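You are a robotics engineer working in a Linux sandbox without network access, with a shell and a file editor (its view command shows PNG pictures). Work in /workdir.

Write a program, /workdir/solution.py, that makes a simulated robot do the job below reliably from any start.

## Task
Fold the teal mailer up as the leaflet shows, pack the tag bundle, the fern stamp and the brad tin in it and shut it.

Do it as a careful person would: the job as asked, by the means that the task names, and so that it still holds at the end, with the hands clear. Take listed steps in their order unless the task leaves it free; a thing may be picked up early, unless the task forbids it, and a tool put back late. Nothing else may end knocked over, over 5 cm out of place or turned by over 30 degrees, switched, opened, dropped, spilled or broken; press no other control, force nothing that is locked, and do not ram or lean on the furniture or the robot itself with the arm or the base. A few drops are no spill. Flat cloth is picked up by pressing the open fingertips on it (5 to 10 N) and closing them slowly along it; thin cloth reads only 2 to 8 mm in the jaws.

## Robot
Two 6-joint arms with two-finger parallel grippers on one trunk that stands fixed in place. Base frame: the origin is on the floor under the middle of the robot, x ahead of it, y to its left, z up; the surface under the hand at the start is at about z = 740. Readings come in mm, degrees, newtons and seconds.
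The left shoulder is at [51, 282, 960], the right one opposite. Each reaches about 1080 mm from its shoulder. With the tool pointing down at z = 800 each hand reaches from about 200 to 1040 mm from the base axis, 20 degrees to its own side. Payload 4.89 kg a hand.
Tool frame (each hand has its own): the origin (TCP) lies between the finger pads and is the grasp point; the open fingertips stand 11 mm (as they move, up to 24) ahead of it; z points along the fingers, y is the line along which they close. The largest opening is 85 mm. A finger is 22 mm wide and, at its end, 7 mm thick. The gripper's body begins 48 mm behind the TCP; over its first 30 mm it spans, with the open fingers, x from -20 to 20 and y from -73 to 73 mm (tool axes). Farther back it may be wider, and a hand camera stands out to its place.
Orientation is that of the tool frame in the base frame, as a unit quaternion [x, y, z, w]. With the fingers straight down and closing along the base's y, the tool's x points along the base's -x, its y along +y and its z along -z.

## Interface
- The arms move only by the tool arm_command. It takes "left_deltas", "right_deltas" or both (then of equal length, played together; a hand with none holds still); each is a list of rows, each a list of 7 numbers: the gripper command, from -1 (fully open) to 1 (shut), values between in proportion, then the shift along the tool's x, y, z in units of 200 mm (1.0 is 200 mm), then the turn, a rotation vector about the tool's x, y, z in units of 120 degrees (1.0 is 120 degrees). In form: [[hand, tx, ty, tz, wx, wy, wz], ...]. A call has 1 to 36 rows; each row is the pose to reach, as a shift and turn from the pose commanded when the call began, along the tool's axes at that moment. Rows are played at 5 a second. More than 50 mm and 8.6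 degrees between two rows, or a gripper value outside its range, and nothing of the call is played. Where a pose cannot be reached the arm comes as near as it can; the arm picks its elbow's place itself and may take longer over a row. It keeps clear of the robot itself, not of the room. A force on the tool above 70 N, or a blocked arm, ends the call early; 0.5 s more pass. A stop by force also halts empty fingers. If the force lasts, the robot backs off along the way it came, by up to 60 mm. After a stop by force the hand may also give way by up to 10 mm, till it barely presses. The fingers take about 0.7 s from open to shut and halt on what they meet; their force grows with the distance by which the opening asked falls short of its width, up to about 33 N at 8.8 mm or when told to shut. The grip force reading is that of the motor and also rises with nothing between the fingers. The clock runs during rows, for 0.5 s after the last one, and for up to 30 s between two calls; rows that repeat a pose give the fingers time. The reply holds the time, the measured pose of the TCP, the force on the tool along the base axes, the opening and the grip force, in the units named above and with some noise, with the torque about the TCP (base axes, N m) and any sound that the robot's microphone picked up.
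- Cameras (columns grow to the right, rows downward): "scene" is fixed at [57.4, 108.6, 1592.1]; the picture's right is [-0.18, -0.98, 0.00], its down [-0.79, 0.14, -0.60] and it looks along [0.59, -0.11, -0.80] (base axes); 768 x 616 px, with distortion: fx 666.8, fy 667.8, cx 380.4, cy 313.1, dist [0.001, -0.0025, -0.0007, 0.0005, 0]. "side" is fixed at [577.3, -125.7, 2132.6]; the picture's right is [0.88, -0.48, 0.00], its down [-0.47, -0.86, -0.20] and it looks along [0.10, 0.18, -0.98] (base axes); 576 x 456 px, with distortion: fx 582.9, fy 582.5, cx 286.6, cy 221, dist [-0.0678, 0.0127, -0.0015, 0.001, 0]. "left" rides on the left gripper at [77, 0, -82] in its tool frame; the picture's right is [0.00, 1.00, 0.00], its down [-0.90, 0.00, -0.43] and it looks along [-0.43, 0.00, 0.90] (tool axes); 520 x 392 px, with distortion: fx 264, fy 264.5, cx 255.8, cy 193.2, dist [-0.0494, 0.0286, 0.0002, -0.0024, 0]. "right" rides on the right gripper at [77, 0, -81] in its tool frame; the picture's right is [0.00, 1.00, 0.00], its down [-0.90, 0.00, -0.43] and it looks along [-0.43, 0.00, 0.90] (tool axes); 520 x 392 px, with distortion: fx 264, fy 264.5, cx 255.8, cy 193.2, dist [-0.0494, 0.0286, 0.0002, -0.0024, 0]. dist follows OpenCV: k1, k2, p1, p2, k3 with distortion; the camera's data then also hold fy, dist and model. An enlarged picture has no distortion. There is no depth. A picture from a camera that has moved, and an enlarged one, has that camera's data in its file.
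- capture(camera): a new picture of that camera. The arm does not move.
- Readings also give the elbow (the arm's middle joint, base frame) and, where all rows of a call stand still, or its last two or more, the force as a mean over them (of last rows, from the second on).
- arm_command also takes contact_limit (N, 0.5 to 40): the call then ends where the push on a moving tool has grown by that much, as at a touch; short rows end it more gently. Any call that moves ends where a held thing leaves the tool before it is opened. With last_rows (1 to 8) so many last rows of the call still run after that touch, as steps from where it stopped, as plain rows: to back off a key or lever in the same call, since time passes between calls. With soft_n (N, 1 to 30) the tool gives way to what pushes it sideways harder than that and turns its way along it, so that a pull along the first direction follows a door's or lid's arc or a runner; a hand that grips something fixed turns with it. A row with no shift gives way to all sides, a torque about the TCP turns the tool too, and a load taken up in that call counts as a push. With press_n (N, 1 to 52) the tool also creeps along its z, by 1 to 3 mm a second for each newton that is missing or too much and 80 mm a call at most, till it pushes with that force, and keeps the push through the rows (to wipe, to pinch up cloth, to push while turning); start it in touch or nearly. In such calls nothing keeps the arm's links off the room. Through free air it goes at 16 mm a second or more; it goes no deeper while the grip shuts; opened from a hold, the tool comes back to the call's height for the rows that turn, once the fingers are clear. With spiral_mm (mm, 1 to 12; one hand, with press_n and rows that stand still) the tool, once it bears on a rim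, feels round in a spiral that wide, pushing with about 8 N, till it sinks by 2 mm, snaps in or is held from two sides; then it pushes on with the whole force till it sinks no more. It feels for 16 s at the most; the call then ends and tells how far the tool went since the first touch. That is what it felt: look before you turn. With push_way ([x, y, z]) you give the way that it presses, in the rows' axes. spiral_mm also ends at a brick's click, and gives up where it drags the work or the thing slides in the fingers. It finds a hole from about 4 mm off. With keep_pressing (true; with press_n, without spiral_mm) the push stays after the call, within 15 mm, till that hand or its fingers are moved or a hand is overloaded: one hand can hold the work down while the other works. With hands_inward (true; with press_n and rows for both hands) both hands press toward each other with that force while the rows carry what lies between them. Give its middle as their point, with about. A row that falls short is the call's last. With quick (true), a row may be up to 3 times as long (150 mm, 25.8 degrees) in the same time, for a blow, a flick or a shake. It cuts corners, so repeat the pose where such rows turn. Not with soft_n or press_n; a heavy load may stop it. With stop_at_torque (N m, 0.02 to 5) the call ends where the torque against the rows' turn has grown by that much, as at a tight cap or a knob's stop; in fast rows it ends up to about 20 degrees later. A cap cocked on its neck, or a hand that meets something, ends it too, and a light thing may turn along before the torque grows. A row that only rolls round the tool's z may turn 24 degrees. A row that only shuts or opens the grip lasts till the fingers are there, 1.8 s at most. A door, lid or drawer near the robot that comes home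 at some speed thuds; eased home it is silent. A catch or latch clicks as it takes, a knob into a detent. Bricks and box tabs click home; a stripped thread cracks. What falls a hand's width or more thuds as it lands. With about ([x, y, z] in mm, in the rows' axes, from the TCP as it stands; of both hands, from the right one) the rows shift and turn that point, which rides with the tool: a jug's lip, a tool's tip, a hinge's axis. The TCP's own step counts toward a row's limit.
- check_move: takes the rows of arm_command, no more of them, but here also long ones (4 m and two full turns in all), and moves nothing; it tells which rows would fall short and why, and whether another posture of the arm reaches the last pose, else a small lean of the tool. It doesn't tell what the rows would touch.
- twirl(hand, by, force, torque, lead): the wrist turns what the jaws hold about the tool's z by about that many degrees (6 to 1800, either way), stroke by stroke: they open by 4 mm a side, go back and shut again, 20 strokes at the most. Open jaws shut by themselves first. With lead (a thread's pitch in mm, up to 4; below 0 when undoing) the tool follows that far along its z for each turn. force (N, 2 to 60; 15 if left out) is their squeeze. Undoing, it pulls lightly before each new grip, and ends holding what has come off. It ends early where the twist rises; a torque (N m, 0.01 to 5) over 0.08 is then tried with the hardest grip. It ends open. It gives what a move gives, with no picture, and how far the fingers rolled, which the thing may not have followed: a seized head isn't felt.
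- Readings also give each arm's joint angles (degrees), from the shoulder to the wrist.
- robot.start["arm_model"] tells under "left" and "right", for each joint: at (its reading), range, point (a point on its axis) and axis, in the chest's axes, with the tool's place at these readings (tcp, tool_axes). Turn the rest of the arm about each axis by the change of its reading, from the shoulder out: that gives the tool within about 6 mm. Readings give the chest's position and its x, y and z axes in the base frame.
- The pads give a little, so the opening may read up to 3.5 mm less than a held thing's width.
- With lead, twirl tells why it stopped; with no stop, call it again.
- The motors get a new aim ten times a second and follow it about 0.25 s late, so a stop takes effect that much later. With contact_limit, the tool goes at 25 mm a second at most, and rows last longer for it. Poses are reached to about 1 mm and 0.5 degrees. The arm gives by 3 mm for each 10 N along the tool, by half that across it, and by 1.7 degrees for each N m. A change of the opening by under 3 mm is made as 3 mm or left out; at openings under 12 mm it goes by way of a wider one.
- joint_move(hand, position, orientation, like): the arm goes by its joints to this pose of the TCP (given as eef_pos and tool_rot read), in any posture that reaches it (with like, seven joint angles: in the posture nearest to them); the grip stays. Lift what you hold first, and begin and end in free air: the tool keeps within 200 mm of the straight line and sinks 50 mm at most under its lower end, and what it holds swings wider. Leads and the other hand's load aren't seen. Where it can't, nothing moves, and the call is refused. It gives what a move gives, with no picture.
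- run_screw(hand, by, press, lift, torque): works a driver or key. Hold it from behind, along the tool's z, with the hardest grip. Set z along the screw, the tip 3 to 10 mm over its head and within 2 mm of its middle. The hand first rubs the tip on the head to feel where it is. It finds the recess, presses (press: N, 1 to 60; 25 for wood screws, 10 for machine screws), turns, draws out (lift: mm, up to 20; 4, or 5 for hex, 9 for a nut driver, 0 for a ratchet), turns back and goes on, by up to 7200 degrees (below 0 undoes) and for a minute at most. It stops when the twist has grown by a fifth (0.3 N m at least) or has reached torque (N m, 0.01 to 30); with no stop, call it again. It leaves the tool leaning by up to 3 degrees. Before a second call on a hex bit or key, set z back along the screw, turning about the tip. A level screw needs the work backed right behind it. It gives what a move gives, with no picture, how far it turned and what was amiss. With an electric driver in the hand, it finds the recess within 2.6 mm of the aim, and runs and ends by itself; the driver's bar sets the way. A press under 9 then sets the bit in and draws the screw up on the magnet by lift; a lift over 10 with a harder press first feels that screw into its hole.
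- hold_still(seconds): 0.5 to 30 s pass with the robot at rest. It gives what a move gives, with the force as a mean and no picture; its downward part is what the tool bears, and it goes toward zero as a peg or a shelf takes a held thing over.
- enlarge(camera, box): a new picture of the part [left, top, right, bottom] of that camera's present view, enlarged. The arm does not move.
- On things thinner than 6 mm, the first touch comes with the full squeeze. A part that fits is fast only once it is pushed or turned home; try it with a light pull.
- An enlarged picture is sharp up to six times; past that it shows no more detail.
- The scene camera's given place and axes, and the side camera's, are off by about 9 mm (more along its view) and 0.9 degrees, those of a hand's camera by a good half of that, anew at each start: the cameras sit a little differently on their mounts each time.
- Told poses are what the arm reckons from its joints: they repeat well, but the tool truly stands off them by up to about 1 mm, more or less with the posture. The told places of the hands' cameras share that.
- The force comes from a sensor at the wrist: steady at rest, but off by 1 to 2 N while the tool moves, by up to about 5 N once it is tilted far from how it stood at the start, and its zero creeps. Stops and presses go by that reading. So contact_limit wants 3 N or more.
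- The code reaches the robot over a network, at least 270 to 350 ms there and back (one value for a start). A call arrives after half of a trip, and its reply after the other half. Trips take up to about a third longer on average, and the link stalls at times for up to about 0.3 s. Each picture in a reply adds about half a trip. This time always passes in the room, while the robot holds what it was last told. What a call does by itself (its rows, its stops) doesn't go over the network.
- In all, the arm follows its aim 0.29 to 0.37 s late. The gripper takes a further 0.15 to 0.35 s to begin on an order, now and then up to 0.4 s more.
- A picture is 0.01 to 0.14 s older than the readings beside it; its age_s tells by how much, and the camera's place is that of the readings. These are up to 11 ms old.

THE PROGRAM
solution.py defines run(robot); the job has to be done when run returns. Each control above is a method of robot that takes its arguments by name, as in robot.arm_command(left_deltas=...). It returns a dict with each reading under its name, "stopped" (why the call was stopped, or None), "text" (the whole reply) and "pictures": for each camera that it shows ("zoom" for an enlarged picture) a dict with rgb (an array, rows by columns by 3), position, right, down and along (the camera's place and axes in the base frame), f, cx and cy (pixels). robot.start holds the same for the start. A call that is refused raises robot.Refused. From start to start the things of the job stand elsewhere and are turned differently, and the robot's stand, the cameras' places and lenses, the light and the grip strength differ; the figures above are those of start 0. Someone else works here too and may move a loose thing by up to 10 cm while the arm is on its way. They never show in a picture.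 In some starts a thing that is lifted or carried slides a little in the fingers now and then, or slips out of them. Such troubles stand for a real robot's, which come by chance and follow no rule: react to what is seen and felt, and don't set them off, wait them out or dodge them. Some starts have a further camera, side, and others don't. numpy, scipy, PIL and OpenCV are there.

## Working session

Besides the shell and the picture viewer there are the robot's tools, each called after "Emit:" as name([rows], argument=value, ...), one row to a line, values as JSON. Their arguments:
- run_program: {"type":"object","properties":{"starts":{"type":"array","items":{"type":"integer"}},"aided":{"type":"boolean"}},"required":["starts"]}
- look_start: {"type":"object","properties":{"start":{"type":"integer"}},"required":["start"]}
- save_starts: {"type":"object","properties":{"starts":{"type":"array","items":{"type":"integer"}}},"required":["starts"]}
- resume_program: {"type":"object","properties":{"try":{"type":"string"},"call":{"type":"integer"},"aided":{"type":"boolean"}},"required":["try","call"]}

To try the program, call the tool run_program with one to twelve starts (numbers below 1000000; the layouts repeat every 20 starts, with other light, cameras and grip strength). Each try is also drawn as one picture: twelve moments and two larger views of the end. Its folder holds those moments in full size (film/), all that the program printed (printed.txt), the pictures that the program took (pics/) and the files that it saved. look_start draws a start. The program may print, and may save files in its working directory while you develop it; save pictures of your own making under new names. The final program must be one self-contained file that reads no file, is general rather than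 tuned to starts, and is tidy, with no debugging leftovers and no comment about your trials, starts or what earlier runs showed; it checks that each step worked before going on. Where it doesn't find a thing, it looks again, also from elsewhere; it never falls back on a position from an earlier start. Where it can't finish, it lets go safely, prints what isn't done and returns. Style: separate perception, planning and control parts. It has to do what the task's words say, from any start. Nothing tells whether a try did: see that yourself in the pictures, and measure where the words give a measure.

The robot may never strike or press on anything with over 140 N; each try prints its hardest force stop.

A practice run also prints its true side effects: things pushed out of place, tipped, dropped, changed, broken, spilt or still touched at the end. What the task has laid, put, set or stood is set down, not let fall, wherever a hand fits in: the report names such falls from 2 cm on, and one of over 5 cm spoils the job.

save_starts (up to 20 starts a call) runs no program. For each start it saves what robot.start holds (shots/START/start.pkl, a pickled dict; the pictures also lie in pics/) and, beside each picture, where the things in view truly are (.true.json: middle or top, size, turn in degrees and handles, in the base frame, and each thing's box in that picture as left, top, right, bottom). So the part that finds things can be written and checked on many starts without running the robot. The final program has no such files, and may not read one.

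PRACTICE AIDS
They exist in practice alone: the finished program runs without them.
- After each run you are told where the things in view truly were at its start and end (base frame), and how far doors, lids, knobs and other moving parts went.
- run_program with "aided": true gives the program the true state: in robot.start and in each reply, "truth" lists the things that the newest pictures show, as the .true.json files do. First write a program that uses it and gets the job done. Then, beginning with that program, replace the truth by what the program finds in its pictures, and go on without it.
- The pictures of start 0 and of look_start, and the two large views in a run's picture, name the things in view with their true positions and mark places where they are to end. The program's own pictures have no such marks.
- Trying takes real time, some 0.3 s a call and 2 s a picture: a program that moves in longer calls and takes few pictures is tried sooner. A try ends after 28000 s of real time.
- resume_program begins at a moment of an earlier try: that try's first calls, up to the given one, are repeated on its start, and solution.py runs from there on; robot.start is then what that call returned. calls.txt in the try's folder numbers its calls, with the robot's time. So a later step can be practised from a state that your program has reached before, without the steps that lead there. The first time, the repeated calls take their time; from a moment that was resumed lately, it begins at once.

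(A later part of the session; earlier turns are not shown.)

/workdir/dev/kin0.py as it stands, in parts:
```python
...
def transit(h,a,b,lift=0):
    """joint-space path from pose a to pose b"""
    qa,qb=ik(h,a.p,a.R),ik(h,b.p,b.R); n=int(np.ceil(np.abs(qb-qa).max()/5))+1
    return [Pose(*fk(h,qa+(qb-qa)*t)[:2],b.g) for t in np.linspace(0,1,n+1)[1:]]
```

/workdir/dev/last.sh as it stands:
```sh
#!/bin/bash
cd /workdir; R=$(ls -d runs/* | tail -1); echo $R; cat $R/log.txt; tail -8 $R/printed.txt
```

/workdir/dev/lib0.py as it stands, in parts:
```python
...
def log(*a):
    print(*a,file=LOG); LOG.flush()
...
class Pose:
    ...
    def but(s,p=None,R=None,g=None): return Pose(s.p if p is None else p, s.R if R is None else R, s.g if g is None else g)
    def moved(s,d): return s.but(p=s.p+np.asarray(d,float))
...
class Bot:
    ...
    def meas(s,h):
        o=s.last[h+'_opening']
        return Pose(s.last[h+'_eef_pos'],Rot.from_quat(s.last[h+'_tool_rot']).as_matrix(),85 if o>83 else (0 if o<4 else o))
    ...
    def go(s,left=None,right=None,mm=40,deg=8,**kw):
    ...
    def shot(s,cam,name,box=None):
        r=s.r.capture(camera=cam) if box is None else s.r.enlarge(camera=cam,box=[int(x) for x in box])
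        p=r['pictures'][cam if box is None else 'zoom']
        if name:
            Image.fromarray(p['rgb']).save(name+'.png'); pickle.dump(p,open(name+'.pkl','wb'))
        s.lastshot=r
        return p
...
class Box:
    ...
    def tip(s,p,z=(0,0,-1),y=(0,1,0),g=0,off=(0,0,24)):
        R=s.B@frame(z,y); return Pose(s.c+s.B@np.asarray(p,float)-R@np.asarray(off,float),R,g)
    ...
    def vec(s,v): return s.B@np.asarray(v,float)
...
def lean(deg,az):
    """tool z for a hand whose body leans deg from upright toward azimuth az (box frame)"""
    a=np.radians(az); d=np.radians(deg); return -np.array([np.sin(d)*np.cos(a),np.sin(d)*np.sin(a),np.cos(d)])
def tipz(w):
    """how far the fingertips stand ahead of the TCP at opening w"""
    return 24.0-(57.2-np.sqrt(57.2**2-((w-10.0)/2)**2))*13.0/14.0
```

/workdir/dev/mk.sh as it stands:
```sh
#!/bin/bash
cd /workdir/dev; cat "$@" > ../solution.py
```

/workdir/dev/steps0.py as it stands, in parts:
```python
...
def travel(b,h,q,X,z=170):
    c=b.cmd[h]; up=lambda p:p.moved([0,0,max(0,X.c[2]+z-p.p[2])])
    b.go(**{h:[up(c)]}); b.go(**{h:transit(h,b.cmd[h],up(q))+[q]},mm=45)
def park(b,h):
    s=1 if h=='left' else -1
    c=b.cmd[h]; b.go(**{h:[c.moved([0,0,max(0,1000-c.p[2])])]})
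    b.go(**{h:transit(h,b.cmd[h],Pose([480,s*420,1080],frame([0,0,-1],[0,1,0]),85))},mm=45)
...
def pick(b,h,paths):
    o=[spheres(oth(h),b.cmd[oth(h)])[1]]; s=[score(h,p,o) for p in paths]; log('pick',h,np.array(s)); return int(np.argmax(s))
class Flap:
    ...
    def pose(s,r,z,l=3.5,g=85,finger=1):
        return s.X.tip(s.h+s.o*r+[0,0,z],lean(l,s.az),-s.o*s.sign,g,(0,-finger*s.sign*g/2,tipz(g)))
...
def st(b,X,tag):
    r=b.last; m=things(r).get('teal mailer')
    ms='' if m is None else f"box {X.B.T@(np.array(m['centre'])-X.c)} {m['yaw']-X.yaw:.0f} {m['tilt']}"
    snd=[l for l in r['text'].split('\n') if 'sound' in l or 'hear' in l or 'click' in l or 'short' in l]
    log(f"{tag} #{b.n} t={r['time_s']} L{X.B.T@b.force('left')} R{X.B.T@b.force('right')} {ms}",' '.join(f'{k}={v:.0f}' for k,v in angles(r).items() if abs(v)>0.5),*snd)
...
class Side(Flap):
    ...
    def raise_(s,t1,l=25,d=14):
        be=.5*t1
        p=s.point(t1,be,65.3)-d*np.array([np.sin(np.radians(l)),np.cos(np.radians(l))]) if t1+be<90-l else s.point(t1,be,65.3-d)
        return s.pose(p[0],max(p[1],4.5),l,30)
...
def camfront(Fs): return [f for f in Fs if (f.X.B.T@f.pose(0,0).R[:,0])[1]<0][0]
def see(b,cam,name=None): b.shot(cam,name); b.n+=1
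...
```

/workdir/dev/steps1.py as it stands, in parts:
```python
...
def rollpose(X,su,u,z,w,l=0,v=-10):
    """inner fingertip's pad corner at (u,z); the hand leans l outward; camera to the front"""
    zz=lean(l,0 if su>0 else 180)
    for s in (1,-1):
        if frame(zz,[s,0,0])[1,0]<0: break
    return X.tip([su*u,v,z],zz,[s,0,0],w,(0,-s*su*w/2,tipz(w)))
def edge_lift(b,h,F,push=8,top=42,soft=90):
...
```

```bash
cd /workdir/dev; cat >> steps1.py <<'EOF'
def snd(b): return [l for l in b.last['text'].split('\n') if not l.startswith(('left_','right_','time','chest'))]
def roll(b,X,h,su):
    P=lambda u,z,w=85:rollpose(X,su,u,z,w)
    c=b.cmd[h]; b.go(**{h:[c.moved(X.vec([25*su,0,0])),c.moved(X.vec([25*su,0,60]))]})
    b.go(**{h:[P(235,110),P(225,72)]}); see(b,h); st(b,X,'start')
    for u,z,w in ((167,92,85),(132,108,85),(92,108,85),(69,100,85),(57,85,85),(49,72,85),(45,58,85),(45,54,50),(47,44,46),(55,30,38),(62,16,31),(66,16,26),(83,16,0)):
        b.go(**{h:[P(u,z,w)]*(2 if w else 4)},mm=8)
        if z in(108,72,54) : see(b,h)
        st(b,X,f'{u},{z},{w} o={b.last[h+"_opening"]}')
    log(snd(b))
def seat(b,X,h,su):
    P=lambda u,z,w=85:rollpose(X,su,u,z,w)
    b.go(**{h:[P(70,16,30)]*3+[P(70,85,30),P(83,85,0),P(83,85,0),P(83,76,0)]}); st(b,X,'above')
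    for z in (70,68,66,64):
        b.go(**{h:[P(83,z,0)]*2}); st(b,X,f'seat {z}'); log(snd(b))
    b.go(**{h:[P(83,85,0)]}); st(b,X,'free')
EOF
cat > e20.py <<'EOF'
def run(robot):
    b=Bot(robot,{'right':0,'left':0}); X=Box((581.5,137),-46.8); h='right'; su=1
    log(robot.start['text']); see(b,'right')
    seat(b,X,h,su); b.shot('right','c')
EOF
./mk.sh lib0.py kin0.py model0.py steps0.py steps1.py e20.py; tail -9 ../runs/031*/calls.txt | tr '\n' ';'
```

```text
172 432.2 s arm_command;173 433.8 s arm_command;174 435.4 s arm_command;175 436.9 s arm_command;176 438.5 s arm_command;177 440.1 s arm_command;178 440.4 s capture;179 442.7 s arm_command;180 443.0 s capture;
```

Emit:
resume_program(try="031_start13", call=174, aided=true)

```text
start 13: the program ran to its end; ended at 446 s after 8 calls; force stops 0; side effects: swap box is still touched; swap box left back ear is still touched; swap box left side is still touched; swap box left front ear is still touched; picture: runs/032_start13/film.png
truly, at the start (base frame, mm): teal mailer middle [580.0, 102.0, 741.0], turned -42.0 degrees; tag bundle middle [836.0, -73.0, 748.0], turned -153.0 degrees; teal mailer inside top [583.0, 105.0, 743.0], turned -42.0 degrees; fern stamp middle [654.0, -94.0, 748.0], turned 26.0 degrees; brad tin middle [746.0, -175.0, 748.0], turned 73.0 degrees; teal mailer left outer wall middle [489.0, 183.0, 741.0], turned to -0.0 degrees (shut 90.0, open 0.0); teal mailer left back ear middle [556.0, 236.0, 741.0], turned to 0.0 degrees (shut 90.0, open 0.0); teal mailer left wall top middle [462.0, 208.0, 741.0], turned to -0.0 degrees (shut 90.0, open 0.0); teal mailer back wall middle [637.0, 165.0, 741.0], turned to -0.0 degrees (shut 90.0, open 0.0); teal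 mailer left front ear middle [444.0, 112.0, 741.0], turned to -0.0 degrees (shut 90.0, open 0.0); teal mailer left inner wall middle [435.0, 232.0, 741.0], turned to -0.0 degrees (shut 90.0, open 0.0); teal mailer right front ear middle [604.0, -32.0, 741.0], turned to -0.0 degrees (shut 90.0, open 0.0); teal mailer front wall middle [524.0, 39.0, 741.0], turned to 0.0 degrees (shut 90.0, open 0.0); teal mailer left lid wing middle [617.0, 295.0, 741.0], turned to 0.0 degrees (shut 90.0, open 0.0); teal mailer right inner wall middle [725.0, -28.0, 741.0], turned to -0.0 degrees (shut 90.0, open 0.0); teal mailer lid middle [693.0, 227.0, 741.0], turned to -0.0 degrees (shut 90.0, open 0.0)
truly, at the end (base frame, mm): teal mailer middle [582.0, 137.0, 742.0], turned -47.0 degrees; tag bundle middle [836.0, -73.0, 748.0], turned -153.0 degrees; teal mailer inside top [585.0, 140.0, 743.0], turned -47.0 degrees; fern stamp middle [654.0, -94.0, 748.0], turned 26.0 degrees; brad tin middle [746.0, -175.0, 748.0], turned 73.0 degrees; teal mailer left back ear middle [545.0, 218.0, 773.0], turned to 90.9 degrees (shut 90.0, open 0.0); teal mailer right wall top middle [640.0, 75.0, 808.0], turned to 94.8 degrees (shut 90.0, open 0.0); teal mailer left front ear middle [502.0, 179.0, 774.0], turned to 89.1 degrees (shut 90.0, open 0.0); teal mailer left outer wall middle [498.0, 226.0, 742.0], turned to 0.9 degrees (shut 90.0, open 0.0); teal mailer right lid wing middle [689.0, 99.0, 858.0], turned to -0.6 degrees (shut 90.0, open 0.0); teal mailer right inner wall middle [637.0, 78.0, 775.0], turned to 84.6 degrees (shut 90.0, open 0.0); teal mailer right outer wall middle [642.0, 72.0, 775.0], turned to 89.6 degrees (shut 90.0, open 0.0); teal mailer right front ear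 middle [618.0, 55.0, 774.0], turned to 89.4 degrees (shut 90.0, open 0.0); teal mailer left wall top middle [473.0, 253.0, 743.0], turned to -0.1 degrees (shut 90.0, open 0.0); teal mailer back wall middle [619.0, 172.0, 775.0], turned to 90.0 degrees (shut 90.0, open 0.0); teal mailer left lid wing middle [550.0, 246.0, 858.0], turned to 0.2 degrees (shut 90.0, open 0.0)
truly, parts that move: teal mailer left outer wall turns from 90 (shut) to 0 (open) degrees: -0 at the start, -0 to 1.1 on the way, 0.9 at the end; teal mailer left back ear turns from 90 (shut) to 0 (open) degrees: 0 at the start, 0 to 91.1 on the way, 90.9 at the end; teal mailer left wall top turns from 90 (shut) to 0 (open) degrees: -0 at the start, -0.1 to -0 on the way, -0.1 at the end; teal mailer back wall turns from 90 (shut) to 0 (open) degrees: -0 at the start, -0 to 90 on the way, 90 at the end; teal mailer left front ear turns from 90 (shut) to 0 (open) degrees: -0 at the start, -0 to 89.3 on the way, 89.1 at the end; teal mailer left inner wall turns from 90 (shut) to 0 (open) degrees: -0 at the start, -0 to -0 on the way, -0 at the end; teal mailer right front ear turns from 90 (shut) to 0 (open) degrees: -0 at the start, -0 to 89.8 on the way, 89.4 at the end; teal mailer front wall turns from 90 (shut) to 0 (open) degrees: 0 at the start, 0 to 85.3 on the way, 85.3 at the end
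```

```bash
cd /workdir/dev; ./last.sh | cut -c1-250
```

```text
runs/032_start13
time_s: 435.4
left_eef_pos: [533.4, 207.6, 769.9]
left_tool_rot: [-0.364, 0.898, 0.092, 0.229]
left_contact_force: [-1.1, 3.6, 18.4]
left_mean force: [-0.58, 2.98, 18.59]
left_still pressing with: 20
left_moment: [0.52, -0.25, 0.17]
left_opening: 3.2
left_grasp_force: 29.2
left_joint angles: [20.9, 31.6, 0.0, 126.1, 170.7, 115.7, 62.0]
left_elbow: [265.1, 333.9, 1321.9]
right_eef_pos: [631.4, 67.6, 780.2]
right_tool_rot: [-0.369, 0.93, -0.003, 0.002]
right_contact_force: [3.6, -7.0, 3.0]
right_mean force: [3.04, -6.78, 2.88]
right_moment: [-0.14, -0.07, 0.07]
right_opening: 9.2
right_grasp_force: 34.5
right_joint angles: [30.3, 48.1, 0.0, 76.5, 124.8, 90.4, -12.9]
right_elbow: [329.1, -254.0, 1243.9]
right joints allow a turn about the tool's z of: [180.0, -160.0]
chest position: [-0.1, -0.1, 959.9]
chest axes: [[1.0, 0.0, 0.0004], [0.0, 1.0, 0.0002], [-0.0004, -0.0002, 1.0]]
above #2 t=438.4 L[-3.7  0.2 19.9] R[-0.1  0.4  1. ] box [-0.3 -0.4  2. ] -0 0 B=90 eLF=89 eRF=89 eLB=91 oL=1 oR=90 tR=77 iR=102 wR=-1
seat 70 #3 t=439.8 L[-3.1  0.6 19.5] R[-0.3 -0.6  4.9] box [-0.3 -0.4  1. ] -0 0 B=90 eLF=89 eRF=89 eLB=91 oL=1 oR=90 tR=82 iR=97 wR=-1 heard: click
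["right joints allow a turn about the tool's z of: [180.0, -160.0]", 'heard: click']
seat 68 #4 t=441.2 L[-2.9  0.9 19. ] R[-2.1 -2.2  8.4] box [-0.3 -0.4  1. ] -0 0 B=90 eLF=89 eRF=89 eLB=91 oL=1 oR=90 tR=82 iR=97 wR=-1
["right joints allow a turn about the tool's z of: [180.0, -160.0]"]
seat 66 #5 t=442.5 L[-2.5  0.8 18.6] R[-2.  -3.  10.1] box [0.3 0.4 1. ] -0 0 B=90 eLF=89 eRF=89 eLB=91 oL=1 oR=90 tR=87 iR=92 wR=-1
["right joints allow a turn about the tool's z of: [180.0, -160.0]"]
seat 64 #6 t=443.9 L[-2.3  1.2 18.7] R[-1.9 -3.7 12.8] box [0.3 0.4 1. ] -0 0 B=90 eLF=89 eRF=89 eLB=91 oL=1 oR=90 tR=95 iR=85 wR=-1
["right joints allow a turn about the tool's z of: [180.0, -160.0]"]
free #7 t=445.1 L[-2.6  1.  18.8] R[-0.5 -0.1  0.4] box [0.3 0.4 2. ] -0 0 B=90 eLF=89 eRF=89 eLB=91 oL=1 oR=90 tR=95 iR=85 wR=-1
```

```bash
cd /workdir/dev; cat >> steps1.py <<'EOF'
def seat(b,X,h,su):
    P=lambda u,z,w=85:rollpose(X,su,u,z,w)
    b.go(**{h:[P(70,16,30)]*3+[P(70,85,30),P(83,85,0),P(83,85,0),P(83,76,0)]}); st(b,X,'above')
    for z in (69,66):
        b.go(**{h:[P(83,z,0)]*2}); st(b,X,f'seat {z}')
    b.go(**{h:[P(83,85,0)]}); st(b,X,'free')
def side_up(b,h,F,top=80):
    X=F.X; travel(b,h,F.pose(F.L+6,10),X); see(b,h)
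    edge_lift(b,h,F,4.5,42,12)
    st(b,X,' rest')
    b.go(**{h:[F.raise_(x) for x in np.linspace(6,top,20)]}); st(b,X,f' raise')
    b.go(**{h:[F.raise_(x) for x in np.linspace(top,25,9)]}); st(b,X,' free')
EOF
cat > e21.py <<'EOF'
def run(robot):
    b=Bot(robot,{'right':0,'left':0}); X=Box((581.8,137),-46.8)
    P=lambda u,z,w=85:rollpose(X,1,u,z,w)
    b.go(right=[P(83,85,0),P(70,85,30),P(70,85,30),P(70,85,30),P(70,22,30)]); b.go(right=[P(84.7,22,0)]*4); st(b,X,'anchor')
    c=b.cmd['left']; b.go(left=[c.but(g=25)]*4); b.cmd['left']=c=b.meas('left').but(g=25); b.go(left=[c.moved(-c.R[:,2]*90)]); st(b,X,'left off')
    side_up(b,'left',camfront([Side(X,-1,-5,s) for s in (1,-1)]))
    roll(b,X,'left',-1); seat(b,X,'left',-1)
    park(b,'left'); b.go(right=[P(70,22,30)]*3+[P(70,100,30)]); park(b,'right'); see(b,'side'); st(b,X,'end')
    b.shot('scene','c')
EOF
./mk.sh lib0.py kin0.py model0.py steps0.py steps1.py e21.py; tail -5 ../runs/032*/calls.txt | tr '\n' ';'
```

```text
178 441.2 s arm_command;179 442.5 s arm_command;180 443.9 s arm_command;181 445.1 s arm_command;182 445.4 s capture;
```

Emit:
resume_program(try="032_start13", call=179, aided=true)

```text
start 13: the program ran to its end; ended at 538 s after 50 calls; force stops 0; side effects: none; picture: runs/033_start13/film.png
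truly, at the start (base frame, mm): teal mailer middle [580.0, 102.0, 741.0], turned -42.0 degrees; tag bundle middle [836.0, -73.0, 748.0], turned -153.0 degrees; teal mailer inside top [583.0, 105.0, 743.0], turned -42.0 degrees; fern stamp middle [654.0, -94.0, 748.0], turned 26.0 degrees; brad tin middle [746.0, -175.0, 748.0], turned 73.0 degrees; teal mailer left outer wall middle [489.0, 183.0, 741.0], turned to -0.0 degrees (shut 90.0, open 0.0); teal mailer left back ear middle [556.0, 236.0, 741.0], turned to 0.0 degrees (shut 90.0, open 0.0); teal mailer left wall top middle [462.0, 208.0, 741.0], turned to -0.0 degrees (shut 90.0, open 0.0); teal mailer back wall middle [637.0, 165.0, 741.0], turned to -0.0 degrees (shut 90.0, open 0.0); teal mailer left front ear middle [444.0, 112.0, 741.0], turned to -0.0 degrees (shut 90.0, open 0.0); teal mailer left inner wall middle [435.0, 232.0, 741.0], turned to -0.0 degrees (shut 90.0, open 0.0); teal mailer right front ear middle [604.0, -32.0, 741.0], turned to -0.0 degrees (shut 90.0, open 0.0); teal mailer front wall middle [524.0, 39.0, 741.0], turned to 0.0 degrees (shut 90.0, open 0.0); teal mailer left lid wing middle [617.0, 295.0, 741.0], turned to 0.0 degrees (shut 90.0, open 0.0); teal mailer right inner wall middle [725.0, -28.0, 741.0], turned to -0.0 degrees (shut 90.0, open 0.0); teal mailer lid middle [693.0, 227.0, 741.0], turned to -0.0 degrees (shut 90.0, open 0.0)
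truly, at the end (base frame, mm): teal mailer middle [581.0, 137.0, 741.0], turned -47.0 degrees; tag bundle middle [836.0, -73.0, 748.0], turned -153.0 degrees; teal mailer inside top [584.0, 140.0, 743.0], turned -47.0 degrees; fern stamp middle [654.0, -94.0, 748.0], turned 26.0 degrees; brad tin middle [746.0, -175.0, 748.0], turned 73.0 degrees; teal mailer left lid wing middle [550.0, 247.0, 858.0], turned to 0.2 degrees (shut 90.0, open 0.0); teal mailer tuck flap middle [621.0, 174.0, 938.0], turned to -0.0 degrees (shut 90.0, open 0.0); teal mailer left wall top middle [523.0, 199.0, 808.0], turned to 94.6 degrees (shut 90.0, open 0.0); teal mailer lid middle [620.0, 173.0, 858.0], turned to -0.4 degrees (shut 90.0, open 0.0); teal mailer left outer wall middle [521.0, 201.0, 775.0], turned to 89.6 degrees (shut 90.0, open 0.0); teal mailer left inner wall middle [526.0, 196.0, 775.0], turned to 84.8 degrees (shut 90.0, open 0.0); teal mailer left front ear middle [502.0, 179.0, 774.0], turned to 89.4 degrees (shut 90.0, open 0.0); teal mailer back wall middle [619.0, 173.0, 775.0], turned to 89.5 degrees (shut 90.0, open 0.0); teal mailer right lid wing middle [690.0, 100.0, 858.0], turned to -0.5 degrees (shut 90.0, open 0.0); teal mailer front wall middle [543.0, 101.0, 775.0], turned to 89.2 degrees (shut 90.0, open 0.0)
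truly, parts that move: teal mailer left outer wall turns from 90 (shut) to 0 (open) degrees: -0 at the start, -0 to 90.4 on the way, 89.6 at the end; teal mailer left back ear turns from 90 (shut) to 0 (open) degrees: 0 at the start, 0 to 91.1 on the way, 89.5 at the end; teal mailer left wall top turns from 90 (shut) to 0 (open) degrees: -0 at the start, -0.6 to 99.2 on the way, 94.6 at the end; teal mailer back wall turns from 90 (shut) to 0 (open) degrees: -0 at the start, -0 to 90 on the way, 89.5 at the end; teal mailer left front ear turns from 90 (shut) to 0 (open) degrees: -0 at the start, -0 to 90.1 on the way, 89.4 at the end; teal mailer left inner wall turns from 90 (shut) to 0 (open) degrees: -0 at the start, -0 to 109.7 on the way, 84.8 at the end; teal mailer right front ear turns from 90 (shut) to 0 (open) degrees: -0 at the start, -0 to 89.8 on the way, 89.4 at the end; teal mailer front wall turns from 90 (shut) to 0 (open) degrees: 0 at the start, 0 to 89.2 on the way, 89.2 at the end
```

```bash
cd /workdir/dev; ./last.sh | cut -c1-250;  tail -3 ../runs/033*/calls.txt | tr '\n' ';'
```

```text
runs/033_start13
anchor #2 t=447.1 L[-2.4  0.6 19.1] R[ 0.9 -0.3  1.4] box [0.1 0.1 2. ] -0 0 F=88 B=90 eLF=89 eRF=90 eLB=91 oL=1 oR=90 tR=88 iR=92
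left off #4 t=455.2 L[ 1.   0.8 -0.5] R[0.2 0.2 1.8] box [-0.5 -0.6  2. ] -0 0 F=88 B=90 eLF=87 eRF=90 eLB=89 oR=90 tR=88 iR=92 wR=-1
zt=-0.7 in67.7[ 8.  12.8] 4:67.7[6.  2.2] 9:68.2[ 4.8 -1.1] 16:68.2[ 6.2 -0.5] 24:68.2[6.2 0.3] 33:68.2[7.9 2. ] 42:68.2[10.4  4.9]
lifted #16 t=475.4 L[-10.4   1.2   5.9] R[ 7.1 -0.5  1.3] box [3.  0.2 2. ] -0 0 F=89 eLF=87 eRF=90 eLB=89 oR=90 tL=14 tR=88 iL=22 iR=92 wR=-1
 rest #17 t=477.1 L[0.4 0.2 4. ] R[-0.2 -0.4  1.7] box [-0.5 -0.6  2. ] -0 0 F=89 B=90 eRF=90 oR=90 tR=88 iL=6 iR=92 wR=-1
 raise #18 t=482.1 L[-0.2  0.8  1.9] R[0.5 0.7 1.4] box [0.1 0.1 2. ] -0 0 F=89 B=90 eRF=90 oR=90 tL=7 tR=88 iL=14 iR=92 wR=-1
 free #19 t=484.9 L[-0.1  0.1  1.7] R[ 0.  -0.4  2.3] box [-0.5 -0.6  2. ] -0 0 F=89 B=90 eRF=90 oL=34 oR=90 tL=1 tR=88 iL=7 iR=92 wR=-1
start #22 t=488.5 L[0.1 1.3 1.1] R[-0.3 -0.8  2.4] box [-0.5 -0.6  2. ] -0 0 F=89 B=90 eRF=90 oL=31 oR=90 tL=-1 tR=88 iL=6 iR=92 wR=-1
167,92,85 o=85.3 #23 t=491.8 L[-2.4  0.5  2.5] R[ 0.8 -0.   1.5] box [0.1 0.1 2. ] -0 0 F=89 B=90 eRF=90 oL=54 oR=90 tL=6 tR=88 iL=14 iR=92 wR=-1
132,108,85 o=85.3 #25 t=494.0 L[-0.2  0.4  0.1] R[ 0.5 -0.2  1.7] box [0.1 0.1 2. ] -0 0 F=89 B=90 eRF=90 oL=70 oR=90 tL=5 tR=88 iL=12 iR=92 wR=-1
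92,108,85 o=85.3 #27 t=496.7 L[-0.7  1.2  0.5] R[ 0.9 -0.3  1.7] box [0.1 0.1 2. ] -0 0 F=89 eLF=90 eRF=90 oL=90 oR=90 tL=5 tR=88 iL=12 iR=92 wR=-1
69,100,85 o=85.3 #28 t=499.2 L[-2.5  1.5  1. ] R[ 2.4 -0.5  1.4] box [0.1 0.1 2. ] -0 0 eLF=90 eRF=90 eLB=90 eRB=90 oL=90 oR=90 tL=24 tR=88 iL=20 iR=92
57,85,85 o=86.1 #29 t=501.0 L[-1.1  0.4  2.9] R[ 0.6 -0.7  1.5] box [-0.5 -0.6  2. ] -0 0 eLF=90 eRF=90 eLB=90 eRB=90 oL=90 oR=90 tL=52 tR=88 iL=21 iR=92
49,72,85 o=86.1 #31 t=502.6 L[-1.2  0.9  2.7] R[1.2 0.8 0.8] box [0.1 0.1 2. ] -0 0 eLF=90 eRF=90 eLB=90 eRB=90 oL=90 oR=90 tL=74 tR=88 iL=20 iR=92
45,58,85 o=85.6 #32 t=504.6 L[-0.4  1.   2.4] R[ 0.6 -0.2  1.4] box [0.1 0.1 2. ] -0 0 eLF=90 eRF=90 eLB=90 eRB=90 oL=90 oR=90 tL=97 tR=88 iL=17 iR=92
45,54,50 o=50.5 #34 t=506.4 L[-0.8  1.   1.2] R[-0.4  0.3  1.3] box [-0.5 -0.6  2. ] -0 0 eLF=90 eRF=90 eLB=90 eRB=90 oL=90 oR=90 tL=98 tR=88 iL=21 iR=92
47,44,46 o=46.4 #35 t=508.5 L[1.2 1.4 2.5] R[-0.8 -0.7  1.5] box [-0.5 -0.6  2. ] -0 0 F=89 eLF=90 eRF=90 eLB=90 eRB=90 oL=90 oR=90 tL=99 tR=88 iL=31 iR=92
55,30,38 o=38.9 #36 t=510.0 L[1.1 0.3 1.8] R[-1.2 -0.2  1.4] box [-0.5 -0.6  2. ] -0 0 F=89 eLF=90 eRF=90 eLB=90 eRB=90 oL=90 oR=90 tL=99 tR=88 iL=49 iR=92
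62,16,31 o=31.3 #37 t=511.6 L[2.5 1.5 3. ] R[-2.  -0.8  1.4] box [-0.5 -0.6  2. ] -0 0 F=89 eLF=90 eRF=90 eLB=90 eRB=90 oL=90 oR=90 tL=99 tR=88 iL=62 iR=92
66,16,26 o=27.5 #38 t=513.0 L[3.  0.3 2.5] R[-3.8 -0.4  1.7] box [-1.3  0.1  2. ] -0 0 F=89 eLF=89 eRF=89 eLB=89 eRB=89 oL=89 oR=90 tL=94 tR=88 iL=68 iR=92
83,16,0 o=9.2 #39 t=515.3 L[-1.9  3.3  4.6] R[ 1.7 -0.9  0.6] box [ 0.9 -0.5  2. ] -0 0 F=89 eLF=90 eRF=90 eLB=90 eRB=90 oL=90 oR=90 tL=70 tR=88 iL=110 iR=92
["left joints allow a turn about the tool's z of: [230.0, -120.0]"]
above #40 t=517.9 L[0.5 0.9 2.3] R[-0.5 -1.1  3.9] box [-0.5 -0.6  1. ] -0 0 eLF=89 eRF=90 eLB=90 eRB=90 oL=90 oR=90 tL=82 tR=88 iL=97 iR=92 heard: click
seat 69 #41 t=519.3 L[-1.2 -0.8 16.6] R[-0.3 -0.5  0.9] box [-0.5 -0.6  1. ] -0 0 eLF=90 eRF=90 eLB=90 eRB=90 oL=90 oR=90 tL=95 tR=88 iL=85 iR=92
seat 66 #42 t=520.6 L[-1.9  0.4 22.9] R[-0.1 -0.1  0.8] box [-0.5 -0.6  2. ] -0 0 eLF=90 eRF=90 eLB=90 eRB=90 oL=90 oR=90 tL=95 tR=88 iL=85 iR=92
free #43 t=521.8 L[0.2 1.6 0.6] R[-0.6 -0.2  1. ] box [-0.5 -0.6  1. ] -0 0 eLF=89 eRF=90 eLB=89 eRB=90 oL=90 oR=90 tL=95 tR=88 iL=85 iR=92
end #49 t=536.7 L[-0.2  1.2 -0.4] R[-0.3 -0.2  0.9] box [-0.5 -0.6  1. ] -0 0 F=89 B=90 eLF=89 eLB=90 oL=90 tL=95 iL=85
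227 536.7 s arm_command;228 537.1 s capture;229 537.6 s capture;
```

```bash
cd /workdir/dev; cat > steps2.py <<'EOF'
def anchor(b,X,h,su,v=-20):
    P=lambda u,z,w:rollpose(X,su,u,z,w,0,v)
    travel(b,h,P(70,90,30),X,260); b.go(**{h:[P(70,22,30)]}); b.go(**{h:[P(84.7,22,0)]*4}); st(b,X,'anchor')
def unanchor(b,X,h,su,v=-20):
    P=lambda u,z,w:rollpose(X,su,u,z,w,0,v)
    b.go(**{h:[P(70,22,30)]*4}); b.go(**{h:[P(70,100,30),P(170,110,30)]})
def wingpose(X,su,w,g,a=50,r=40):
    t=np.radians(w); e=np.array([su*np.cos(t),-np.sin(t),0]); z=np.array([0,0,-1.])
    return X.tip(np.array([su*77,51.5,68.5+a])+r*e,z,np.cross(z,e),g,(0,0,tipz(g)))
def sqpose(X,su,sg,u,y,back,a=52,al=45):
    g=max(0,y+back); z=lean(al,0 if su>0 else 180)
    return X.tip([su*u,51.5+(back-y)/2,68.5+a],z,[0,sg,0],g,(0,0,tipz(g)))
def wing(b,X,h,su):
    P=lambda w,g,**k:wingpose(X,su,w,g,**k)
    pick(b,h,[[P(w,6) for w in (0,50,100)]])
    travel(b,h,P(0,35,a=100,r=55),X,260); see(b,h); b.go(**{h:[P(0,35,r=50),P(0,35)]}); b.go(**{h:[P(0,6)]*4}); st(b,X,'fork')
    for w0,w1 in ((0,50),(50,90),(90,105)):
        b.go(**{h:[P(w,6) for w in np.linspace(w0,w1,7)]}); st(b,X,f' w{w1}')
    b.go(**{h:[P(w,6) for w in np.linspace(105,54,8)]}); b.go(**{h:[P(54,30)]*3+[P(54,30,r=80,a=70)]}); st(b,X,' free')
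    i=pick(b,h,[[sqpose(X,su,s,u,34,5) for u in (160,50)] for s in (1,-1)]); Q=lambda u,y,k:sqpose(X,su,(1,-1)[i],u,y,k)
    log('cam',X.B.T@Q(0,0,0).R[:,0])
    b.go(**{h:transit(h,b.cmd[h],Q(175,34,8))}); see(b,h)
    for u,y,k in ((120,34,6),(85,34,5),(62,34,4),(56,22,3),(52,12,2),(50,0,0)):
        b.go(**{h:[Q(u,y,k)]*(2 if y else 4)},mm=8); st(b,X,f' sq{u},{y} o={b.last[h+"_opening"]}')
    b.go(**{h:[Q(52,34,6)]*4+[Q(120,34,6)]},mm=15); b.go(**{h:[Q(170,34,6)]}); st(b,X,' free')
EOF
cat > e22.py <<'EOF'
def run(robot):
    b=Bot(robot); X=Box((581.3,137),-46.9)
    anchor(b,X,'left',-1); wing(b,X,'right',1); unanchor(b,X,'left',-1)
    b.shot('scene','c')
    P=lambda u,z,w:rollpose(X,1,u,z,w,0,-35)
    anchor(b,X,'right',1,-38); wing(b,X,'left',-1)
    b.shot('scene','d')
EOF
./mk.sh lib0.py kin0.py model0.py steps0.py steps1.py steps2.py e22.py
```

```text
(no output)
```

Emit:
resume_program(try="033_start13", call=228, aided=true)

```text
start 13: the program ran to its end; ended at 654 s after 52 calls; force stops 0; side effects: swap box right side is still touched; swap box right inner is still touched; picture: runs/034_start13/film.png
truly, at the start (base frame, mm): teal mailer middle [580.0, 102.0, 741.0], turned -42.0 degrees; tag bundle middle [836.0, -73.0, 748.0], turned -153.0 degrees; teal mailer inside top [583.0, 105.0, 743.0], turned -42.0 degrees; fern stamp middle [654.0, -94.0, 748.0], turned 26.0 degrees; brad tin middle [746.0, -175.0, 748.0], turned 73.0 degrees; teal mailer left outer wall middle [489.0, 183.0, 741.0], turned to -0.0 degrees (shut 90.0, open 0.0); teal mailer left back ear middle [556.0, 236.0, 741.0], turned to 0.0 degrees (shut 90.0, open 0.0); teal mailer left wall top middle [462.0, 208.0, 741.0], turned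 to -0.0 degrees (shut 90.0, open 0.0); teal mailer back wall middle [637.0, 165.0, 741.0], turned to -0.0 degrees (shut 90.0, open 0.0); teal mailer left front ear middle [444.0, 112.0, 741.0], turned to -0.0 degrees (shut 90.0, open 0.0); teal mailer left inner wall middle [435.0, 232.0, 741.0], turned to -0.0 degrees (shut 90.0, open 0.0); teal mailer right front ear middle [604.0, -32.0, 741.0], turned to -0.0 degrees (shut 90.0, open 0.0); teal mailer front wall middle [524.0, 39.0, 741.0], turned to 0.0 degrees (shut 90.0, open 0.0); teal mailer left lid wing middle [617.0, 295.0, 741.0], turned to 0.0 degrees (shut 90.0, open 0.0); teal mailer right inner wall middle [725.0, -28.0, 741.0], turned to -0.0 degrees (shut 90.0, open 0.0); teal mailer lid middle [693.0, 227.0, 741.0], turned to -0.0 degrees (shut 90.0, open 0.0)
truly, at the end (base frame, mm): teal mailer middle [579.0, 136.0, 742.0], turned -47.0 degrees; tag bundle middle [836.0, -73.0, 748.0], turned -153.0 degrees; teal mailer inside top [582.0, 139.0, 743.0], turned -47.0 degrees; fern stamp middle [654.0, -94.0, 748.0], turned 26.0 degrees; brad tin middle [746.0, -175.0, 748.0], turned 73.0 degrees; teal mailer right front ear middle [617.0, 54.0, 774.0], turned to 89.5 degrees (shut 90.0, open 0.0); teal mailer right inner wall middle [635.0, 77.0, 776.0], turned to 93.2 degrees (shut 90.0, open 0.0); teal mailer right outer wall middle [640.0, 72.0, 775.0], turned to 89.9 degrees (shut 90.0, open 0.0); teal mailer right wall top middle [638.0, 74.0, 809.0], turned to 87.2 degrees (shut 90.0, open 0.0); teal mailer front wall middle [542.0, 101.0, 775.0], turned to 89.5 degrees (shut 90.0, open 0.0); teal mailer right lid wing middle [679.0, 93.0, 858.0], turned to 20.5 degrees (shut 90.0,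 open 0.0); teal mailer left lid wing middle [547.0, 210.0, 858.0], turned to 93.0 degrees (shut 90.0, open 0.0); teal mailer back wall middle [617.0, 171.0, 775.0], turned to 90.6 degrees (shut 90.0, open 0.0); teal mailer left wall top middle [521.0, 198.0, 808.0], turned to 92.8 degrees (shut 90.0, open 0.0); teal mailer lid middle [617.0, 171.0, 858.0], turned to -1.1 degrees (shut 90.0, open 0.0); teal mailer left outer wall middle [519.0, 201.0, 775.0], turned to 89.6 degrees (shut 90.0, open 0.0)
truly, parts that move: teal mailer left outer wall turns from 90 (shut) to 0 (open) degrees: -0 at the start, -0 to 90.4 on the way, 89.6 at the end; teal mailer left back ear turns from 90 (shut) to 0 (open) degrees: 0 at the start, 0 to 91 on the way, 89.5 at the end; teal mailer left wall top turns from 90 (shut) to 0 (open) degrees: -0 at the start, -0.6 to 99.2 on the way, 92.8 at the end; teal mailer back wall turns from 90 (shut) to 0 (open) degrees: -0 at the start, -0 to 91.1 on the way, 90.6 at the end; teal mailer left front ear turns from 90 (shut) to 0 (open) degrees: -0 at the start, -0 to 90.1 on the way, 89.4 at the end; teal mailer left inner wall turns from 90 (shut) to 0 (open) degrees: -0 at the start, -0 to 109.7 on the way, 86.6 at the end; teal mailer right front ear turns from 90 (shut) to 0 (open) degrees: -0 at the start, -0 to 89.8 on the way, 89.5 at the end; teal mailer front wall turns from 90 (shut) to 0 (open) degrees: 0 at the start, 0 to 89.5 on the way, 89.5 at the end
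```

```bash
cd /workdir/dev; ./last.sh | sed -E 's/ (e[LR][FB]|[oti][LR])=[0-9-]+//g' | cut -c1-250;  tail -3 ../runs/034*/calls.txt | tr '\n' ';'
```

```text
runs/034_start13
anchor #4 t=547.8 L[0.2 1.3 0.6] R[0.3 0.2 0.8] box [-1.6 -0.3  2. ] -0 0 F=89 B=90
pick right [51.]
fork #9 t=558.9 L[0.7 1.6 0.7] R[0.4 0.  1.1] box [-2.3 -1.   2. ] -0 0 F=89 B=90
 w50 #10 t=562.4 L[-1.5  0.2  0.9] R[2.7 0.9 2.7] box [-2.3 -1.   2. ] -0 0 F=89 lid=1 wR=45
 w90 #11 t=564.8 L[-0.9  1.2  1.3] R[ 1.4 -0.3  1. ] box [-2.3 -1.   2. ] -0 0 F=89 tuck=-2 wR=86
 w105 #12 t=567.1 L[-0.7  1.2  1.1] R[ 1.7 -0.1  1. ] box [-2.3 -1.   2. ] -0 0 F=89 tuck=-2 wR=101
 free #14 t=572.5 L[0.  1.1 1.2] R[-0.2  0.1  1.1] box [-2.3 -1.   2. ] -0 0 F=89 B=90 wR=52
pick right [60 60]
cam [-0.7 -0.   0.7]
 sq120,34 o=39.7 #17 t=580.9 L[0.1 0.7 0.7] R[ 1.7 -1.9 -1.7] box [-2.3 -1.   2. ] -0 0 F=89 B=90 wR=25
 sq85,34 o=39.7 #18 t=583.1 L[0.4 1.  0.8] R[ 1.8 -2.2 -1.3] box [-2.3 -1.   2. ] -0 0 F=89 lid=-2 wR=25
 sq62,34 o=39.7 #19 t=584.9 L[0.3 0.6 0.9] R[ 1.7 -2.  -1.6] box [-2.3 -1.   2. ] -0 0 F=89 lid=-2 wR=25
 sq56,22 o=24.3 #20 t=586.3 L[0.2 1.  0.8] R[ 2.  -2.1 -1.1] box [-2.3 -1.   2. ] -0 0 F=90 wR=25
 sq52,12 o=13.5 #21 t=587.9 L[0.2 1.2 0.3] R[ 2.2 -2.5 -1.1] box [-2.3 -1.   2. ] -0 0 F=90 wR=23
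 sq50,0 o=2.7 #22 t=589.7 L[-1.2  1.4  0.6] R[ 2.8 -2.  -0.9] box [-3.  -0.3  2. ] -0 0 F=90 wR=2
 free #24 t=593.8 L[0.2 1.4 0.7] R[ 1.1 -1.9 -1. ] box [-2.3 -1.   2. ] -0 0 F=90 B=91 lid=1 wR=20
anchor #30 t=608.9 L[0.  1.8 0.5] R[ 0.1 -0.5  1.3] box [-0.9 -0.9  2. ] -0 0 F=90 B=91 lid=1 wR=20
pick left [59.]
fork #35 t=619.8 L[0.  1.3 0.7] R[ 0.2 -0.3  1.6] box [-0.9 -0.9  2. ] -0 0 F=90 B=91 wR=20
 w50 #36 t=623.4 L[-2.5  1.4  1. ] R[ 1.9 -0.8  1.4] box [-0.2 -1.6  2. ] -0 0 F=90 lid=-1 wL=45 wR=20
 w90 #37 t=625.8 L[-1.6  0.7  2. ] R[ 1.8 -0.2  1.5] box [-0.2 -1.6  2. ] -0 0 F=90 lid=-2 tuck=-1 wL=85 wR=20
 w105 #38 t=628.1 L[-1.5  0.4  0. ] R[0.8 0.5 1.1] box [-0.2 -1.6  2. ] -0 0 F=90 lid=-2 tuck=-1 wL=100 wR=20
 free #40 t=633.3 L[-0.3  1.9  0.3] R[ 0.4 -0.3  0.7] box [-0.2 -1.6  2. ] -0 0 F=90 B=90 wL=51 wR=20
pick left [33.4 33.4]
cam [-0.7 -0.  -0.7]
 sq120,34 o=39.7 #43 t=641.0 L[-0.3  0.6  1.6] R[ 0.2 -0.4  1. ] box [-0.8 -2.4  2. ] -0 0 F=90 B=90 wL=51 wR=20
 sq85,34 o=39.7 #44 t=643.2 L[-0.2 -0.6  1.7] R[ 1.4 -0.4  1.2] box [-0.2 -1.6  2. ] -0 0 F=90 wL=90 wR=20
 sq62,34 o=39.7 #45 t=644.9 L[-1.3  0.5  1.2] R[ 1.8 -0.6  1.2] box [-0.2 -1.6  3. ] -0 1 F=90 lid=2 wL=122
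 sq56,22 o=24.8 #46 t=646.3 L[-1.3 -0.   2.1] R[ 2.  -0.1  1. ] box [-0.2 -1.6  2. ] -0 0 F=90 wL=140 wR=20
 sq52,12 o=14.0 #47 t=647.7 L[-1.  -0.   1.9] R[ 2.1 -0.   1.2] box [-0.2 -1.6  2. ] -0 0 F=90 wL=159 wR=20
 sq50,0 o=7.3 #48 t=649.5 L[-2.  -1.4  2.6] R[2.3 1.  1. ] box [-0.2 -0.2  2. ] -0 0 F=90 lid=-1 wL=172 wR=20
 free #50 t=653.6 L[0.4 0.3 1.1] R[0.6 0.  0.9] box [-0.8 -2.4  2. ] -0 0 F=90 B=91 lid=-1 wL=93 wR=20
278 652.2 s arm_command;279 653.6 s arm_command;280 653.9 s capture;
```

```bash
cd /workdir; ls; ls dev; cat dev/mk.sh dev/last.sh; wc -l dev/*.py
```

```text
dev
pics
runs
shots
solution.py
start0
tmp
e1.py
e10.py
e11.py
e12.py
e13.py
e14.py
e15.py
e16.py
e17.py
e18.py
e19.py
e2.py
e20.py
e21.py
e22.py
e3.py
e4.py
e5.py
e6.py
e7.py
e8.py
e9.py
kin0.py
last.sh
lib0.py
mk.sh
model0.py
ortho.py
steps0.py
steps1.py
steps2.py
#!/bin/bash
cd /workdir/dev; cat "$@" > ../solution.py
#!/bin/bash
cd /workdir; R=$(ls -d runs/* | tail -1); echo $R; cat $R/log.txt; tail -8 $R/printed.txt
   13 dev/e1.py
   47 dev/e10.py
   77 dev/e11.py
   11 dev/e12.py
    9 dev/e13.py
   17 dev/e14.py
   21 dev/e15.py
   22 dev/e16.py
    9 dev/e17.py
   11 dev/e18.py
   10 dev/e19.py
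   15 dev/e2.py
    4 dev/e20.py
    9 dev/e21.py
    7 dev/e22.py
   20 dev/e3.py
   31 dev/e4.py
   19 dev/e5.py
   20 dev/e6.py
   30 dev/e7.py
   36 dev/e8.py
   20 dev/e9.py
   39 dev/kin0.py
   92 dev/lib0.py
   31 dev/model0.py
   12 dev/ortho.py
  160 dev/steps0.py
   85 dev/steps1.py
   25 dev/steps2.py
  902 total
```

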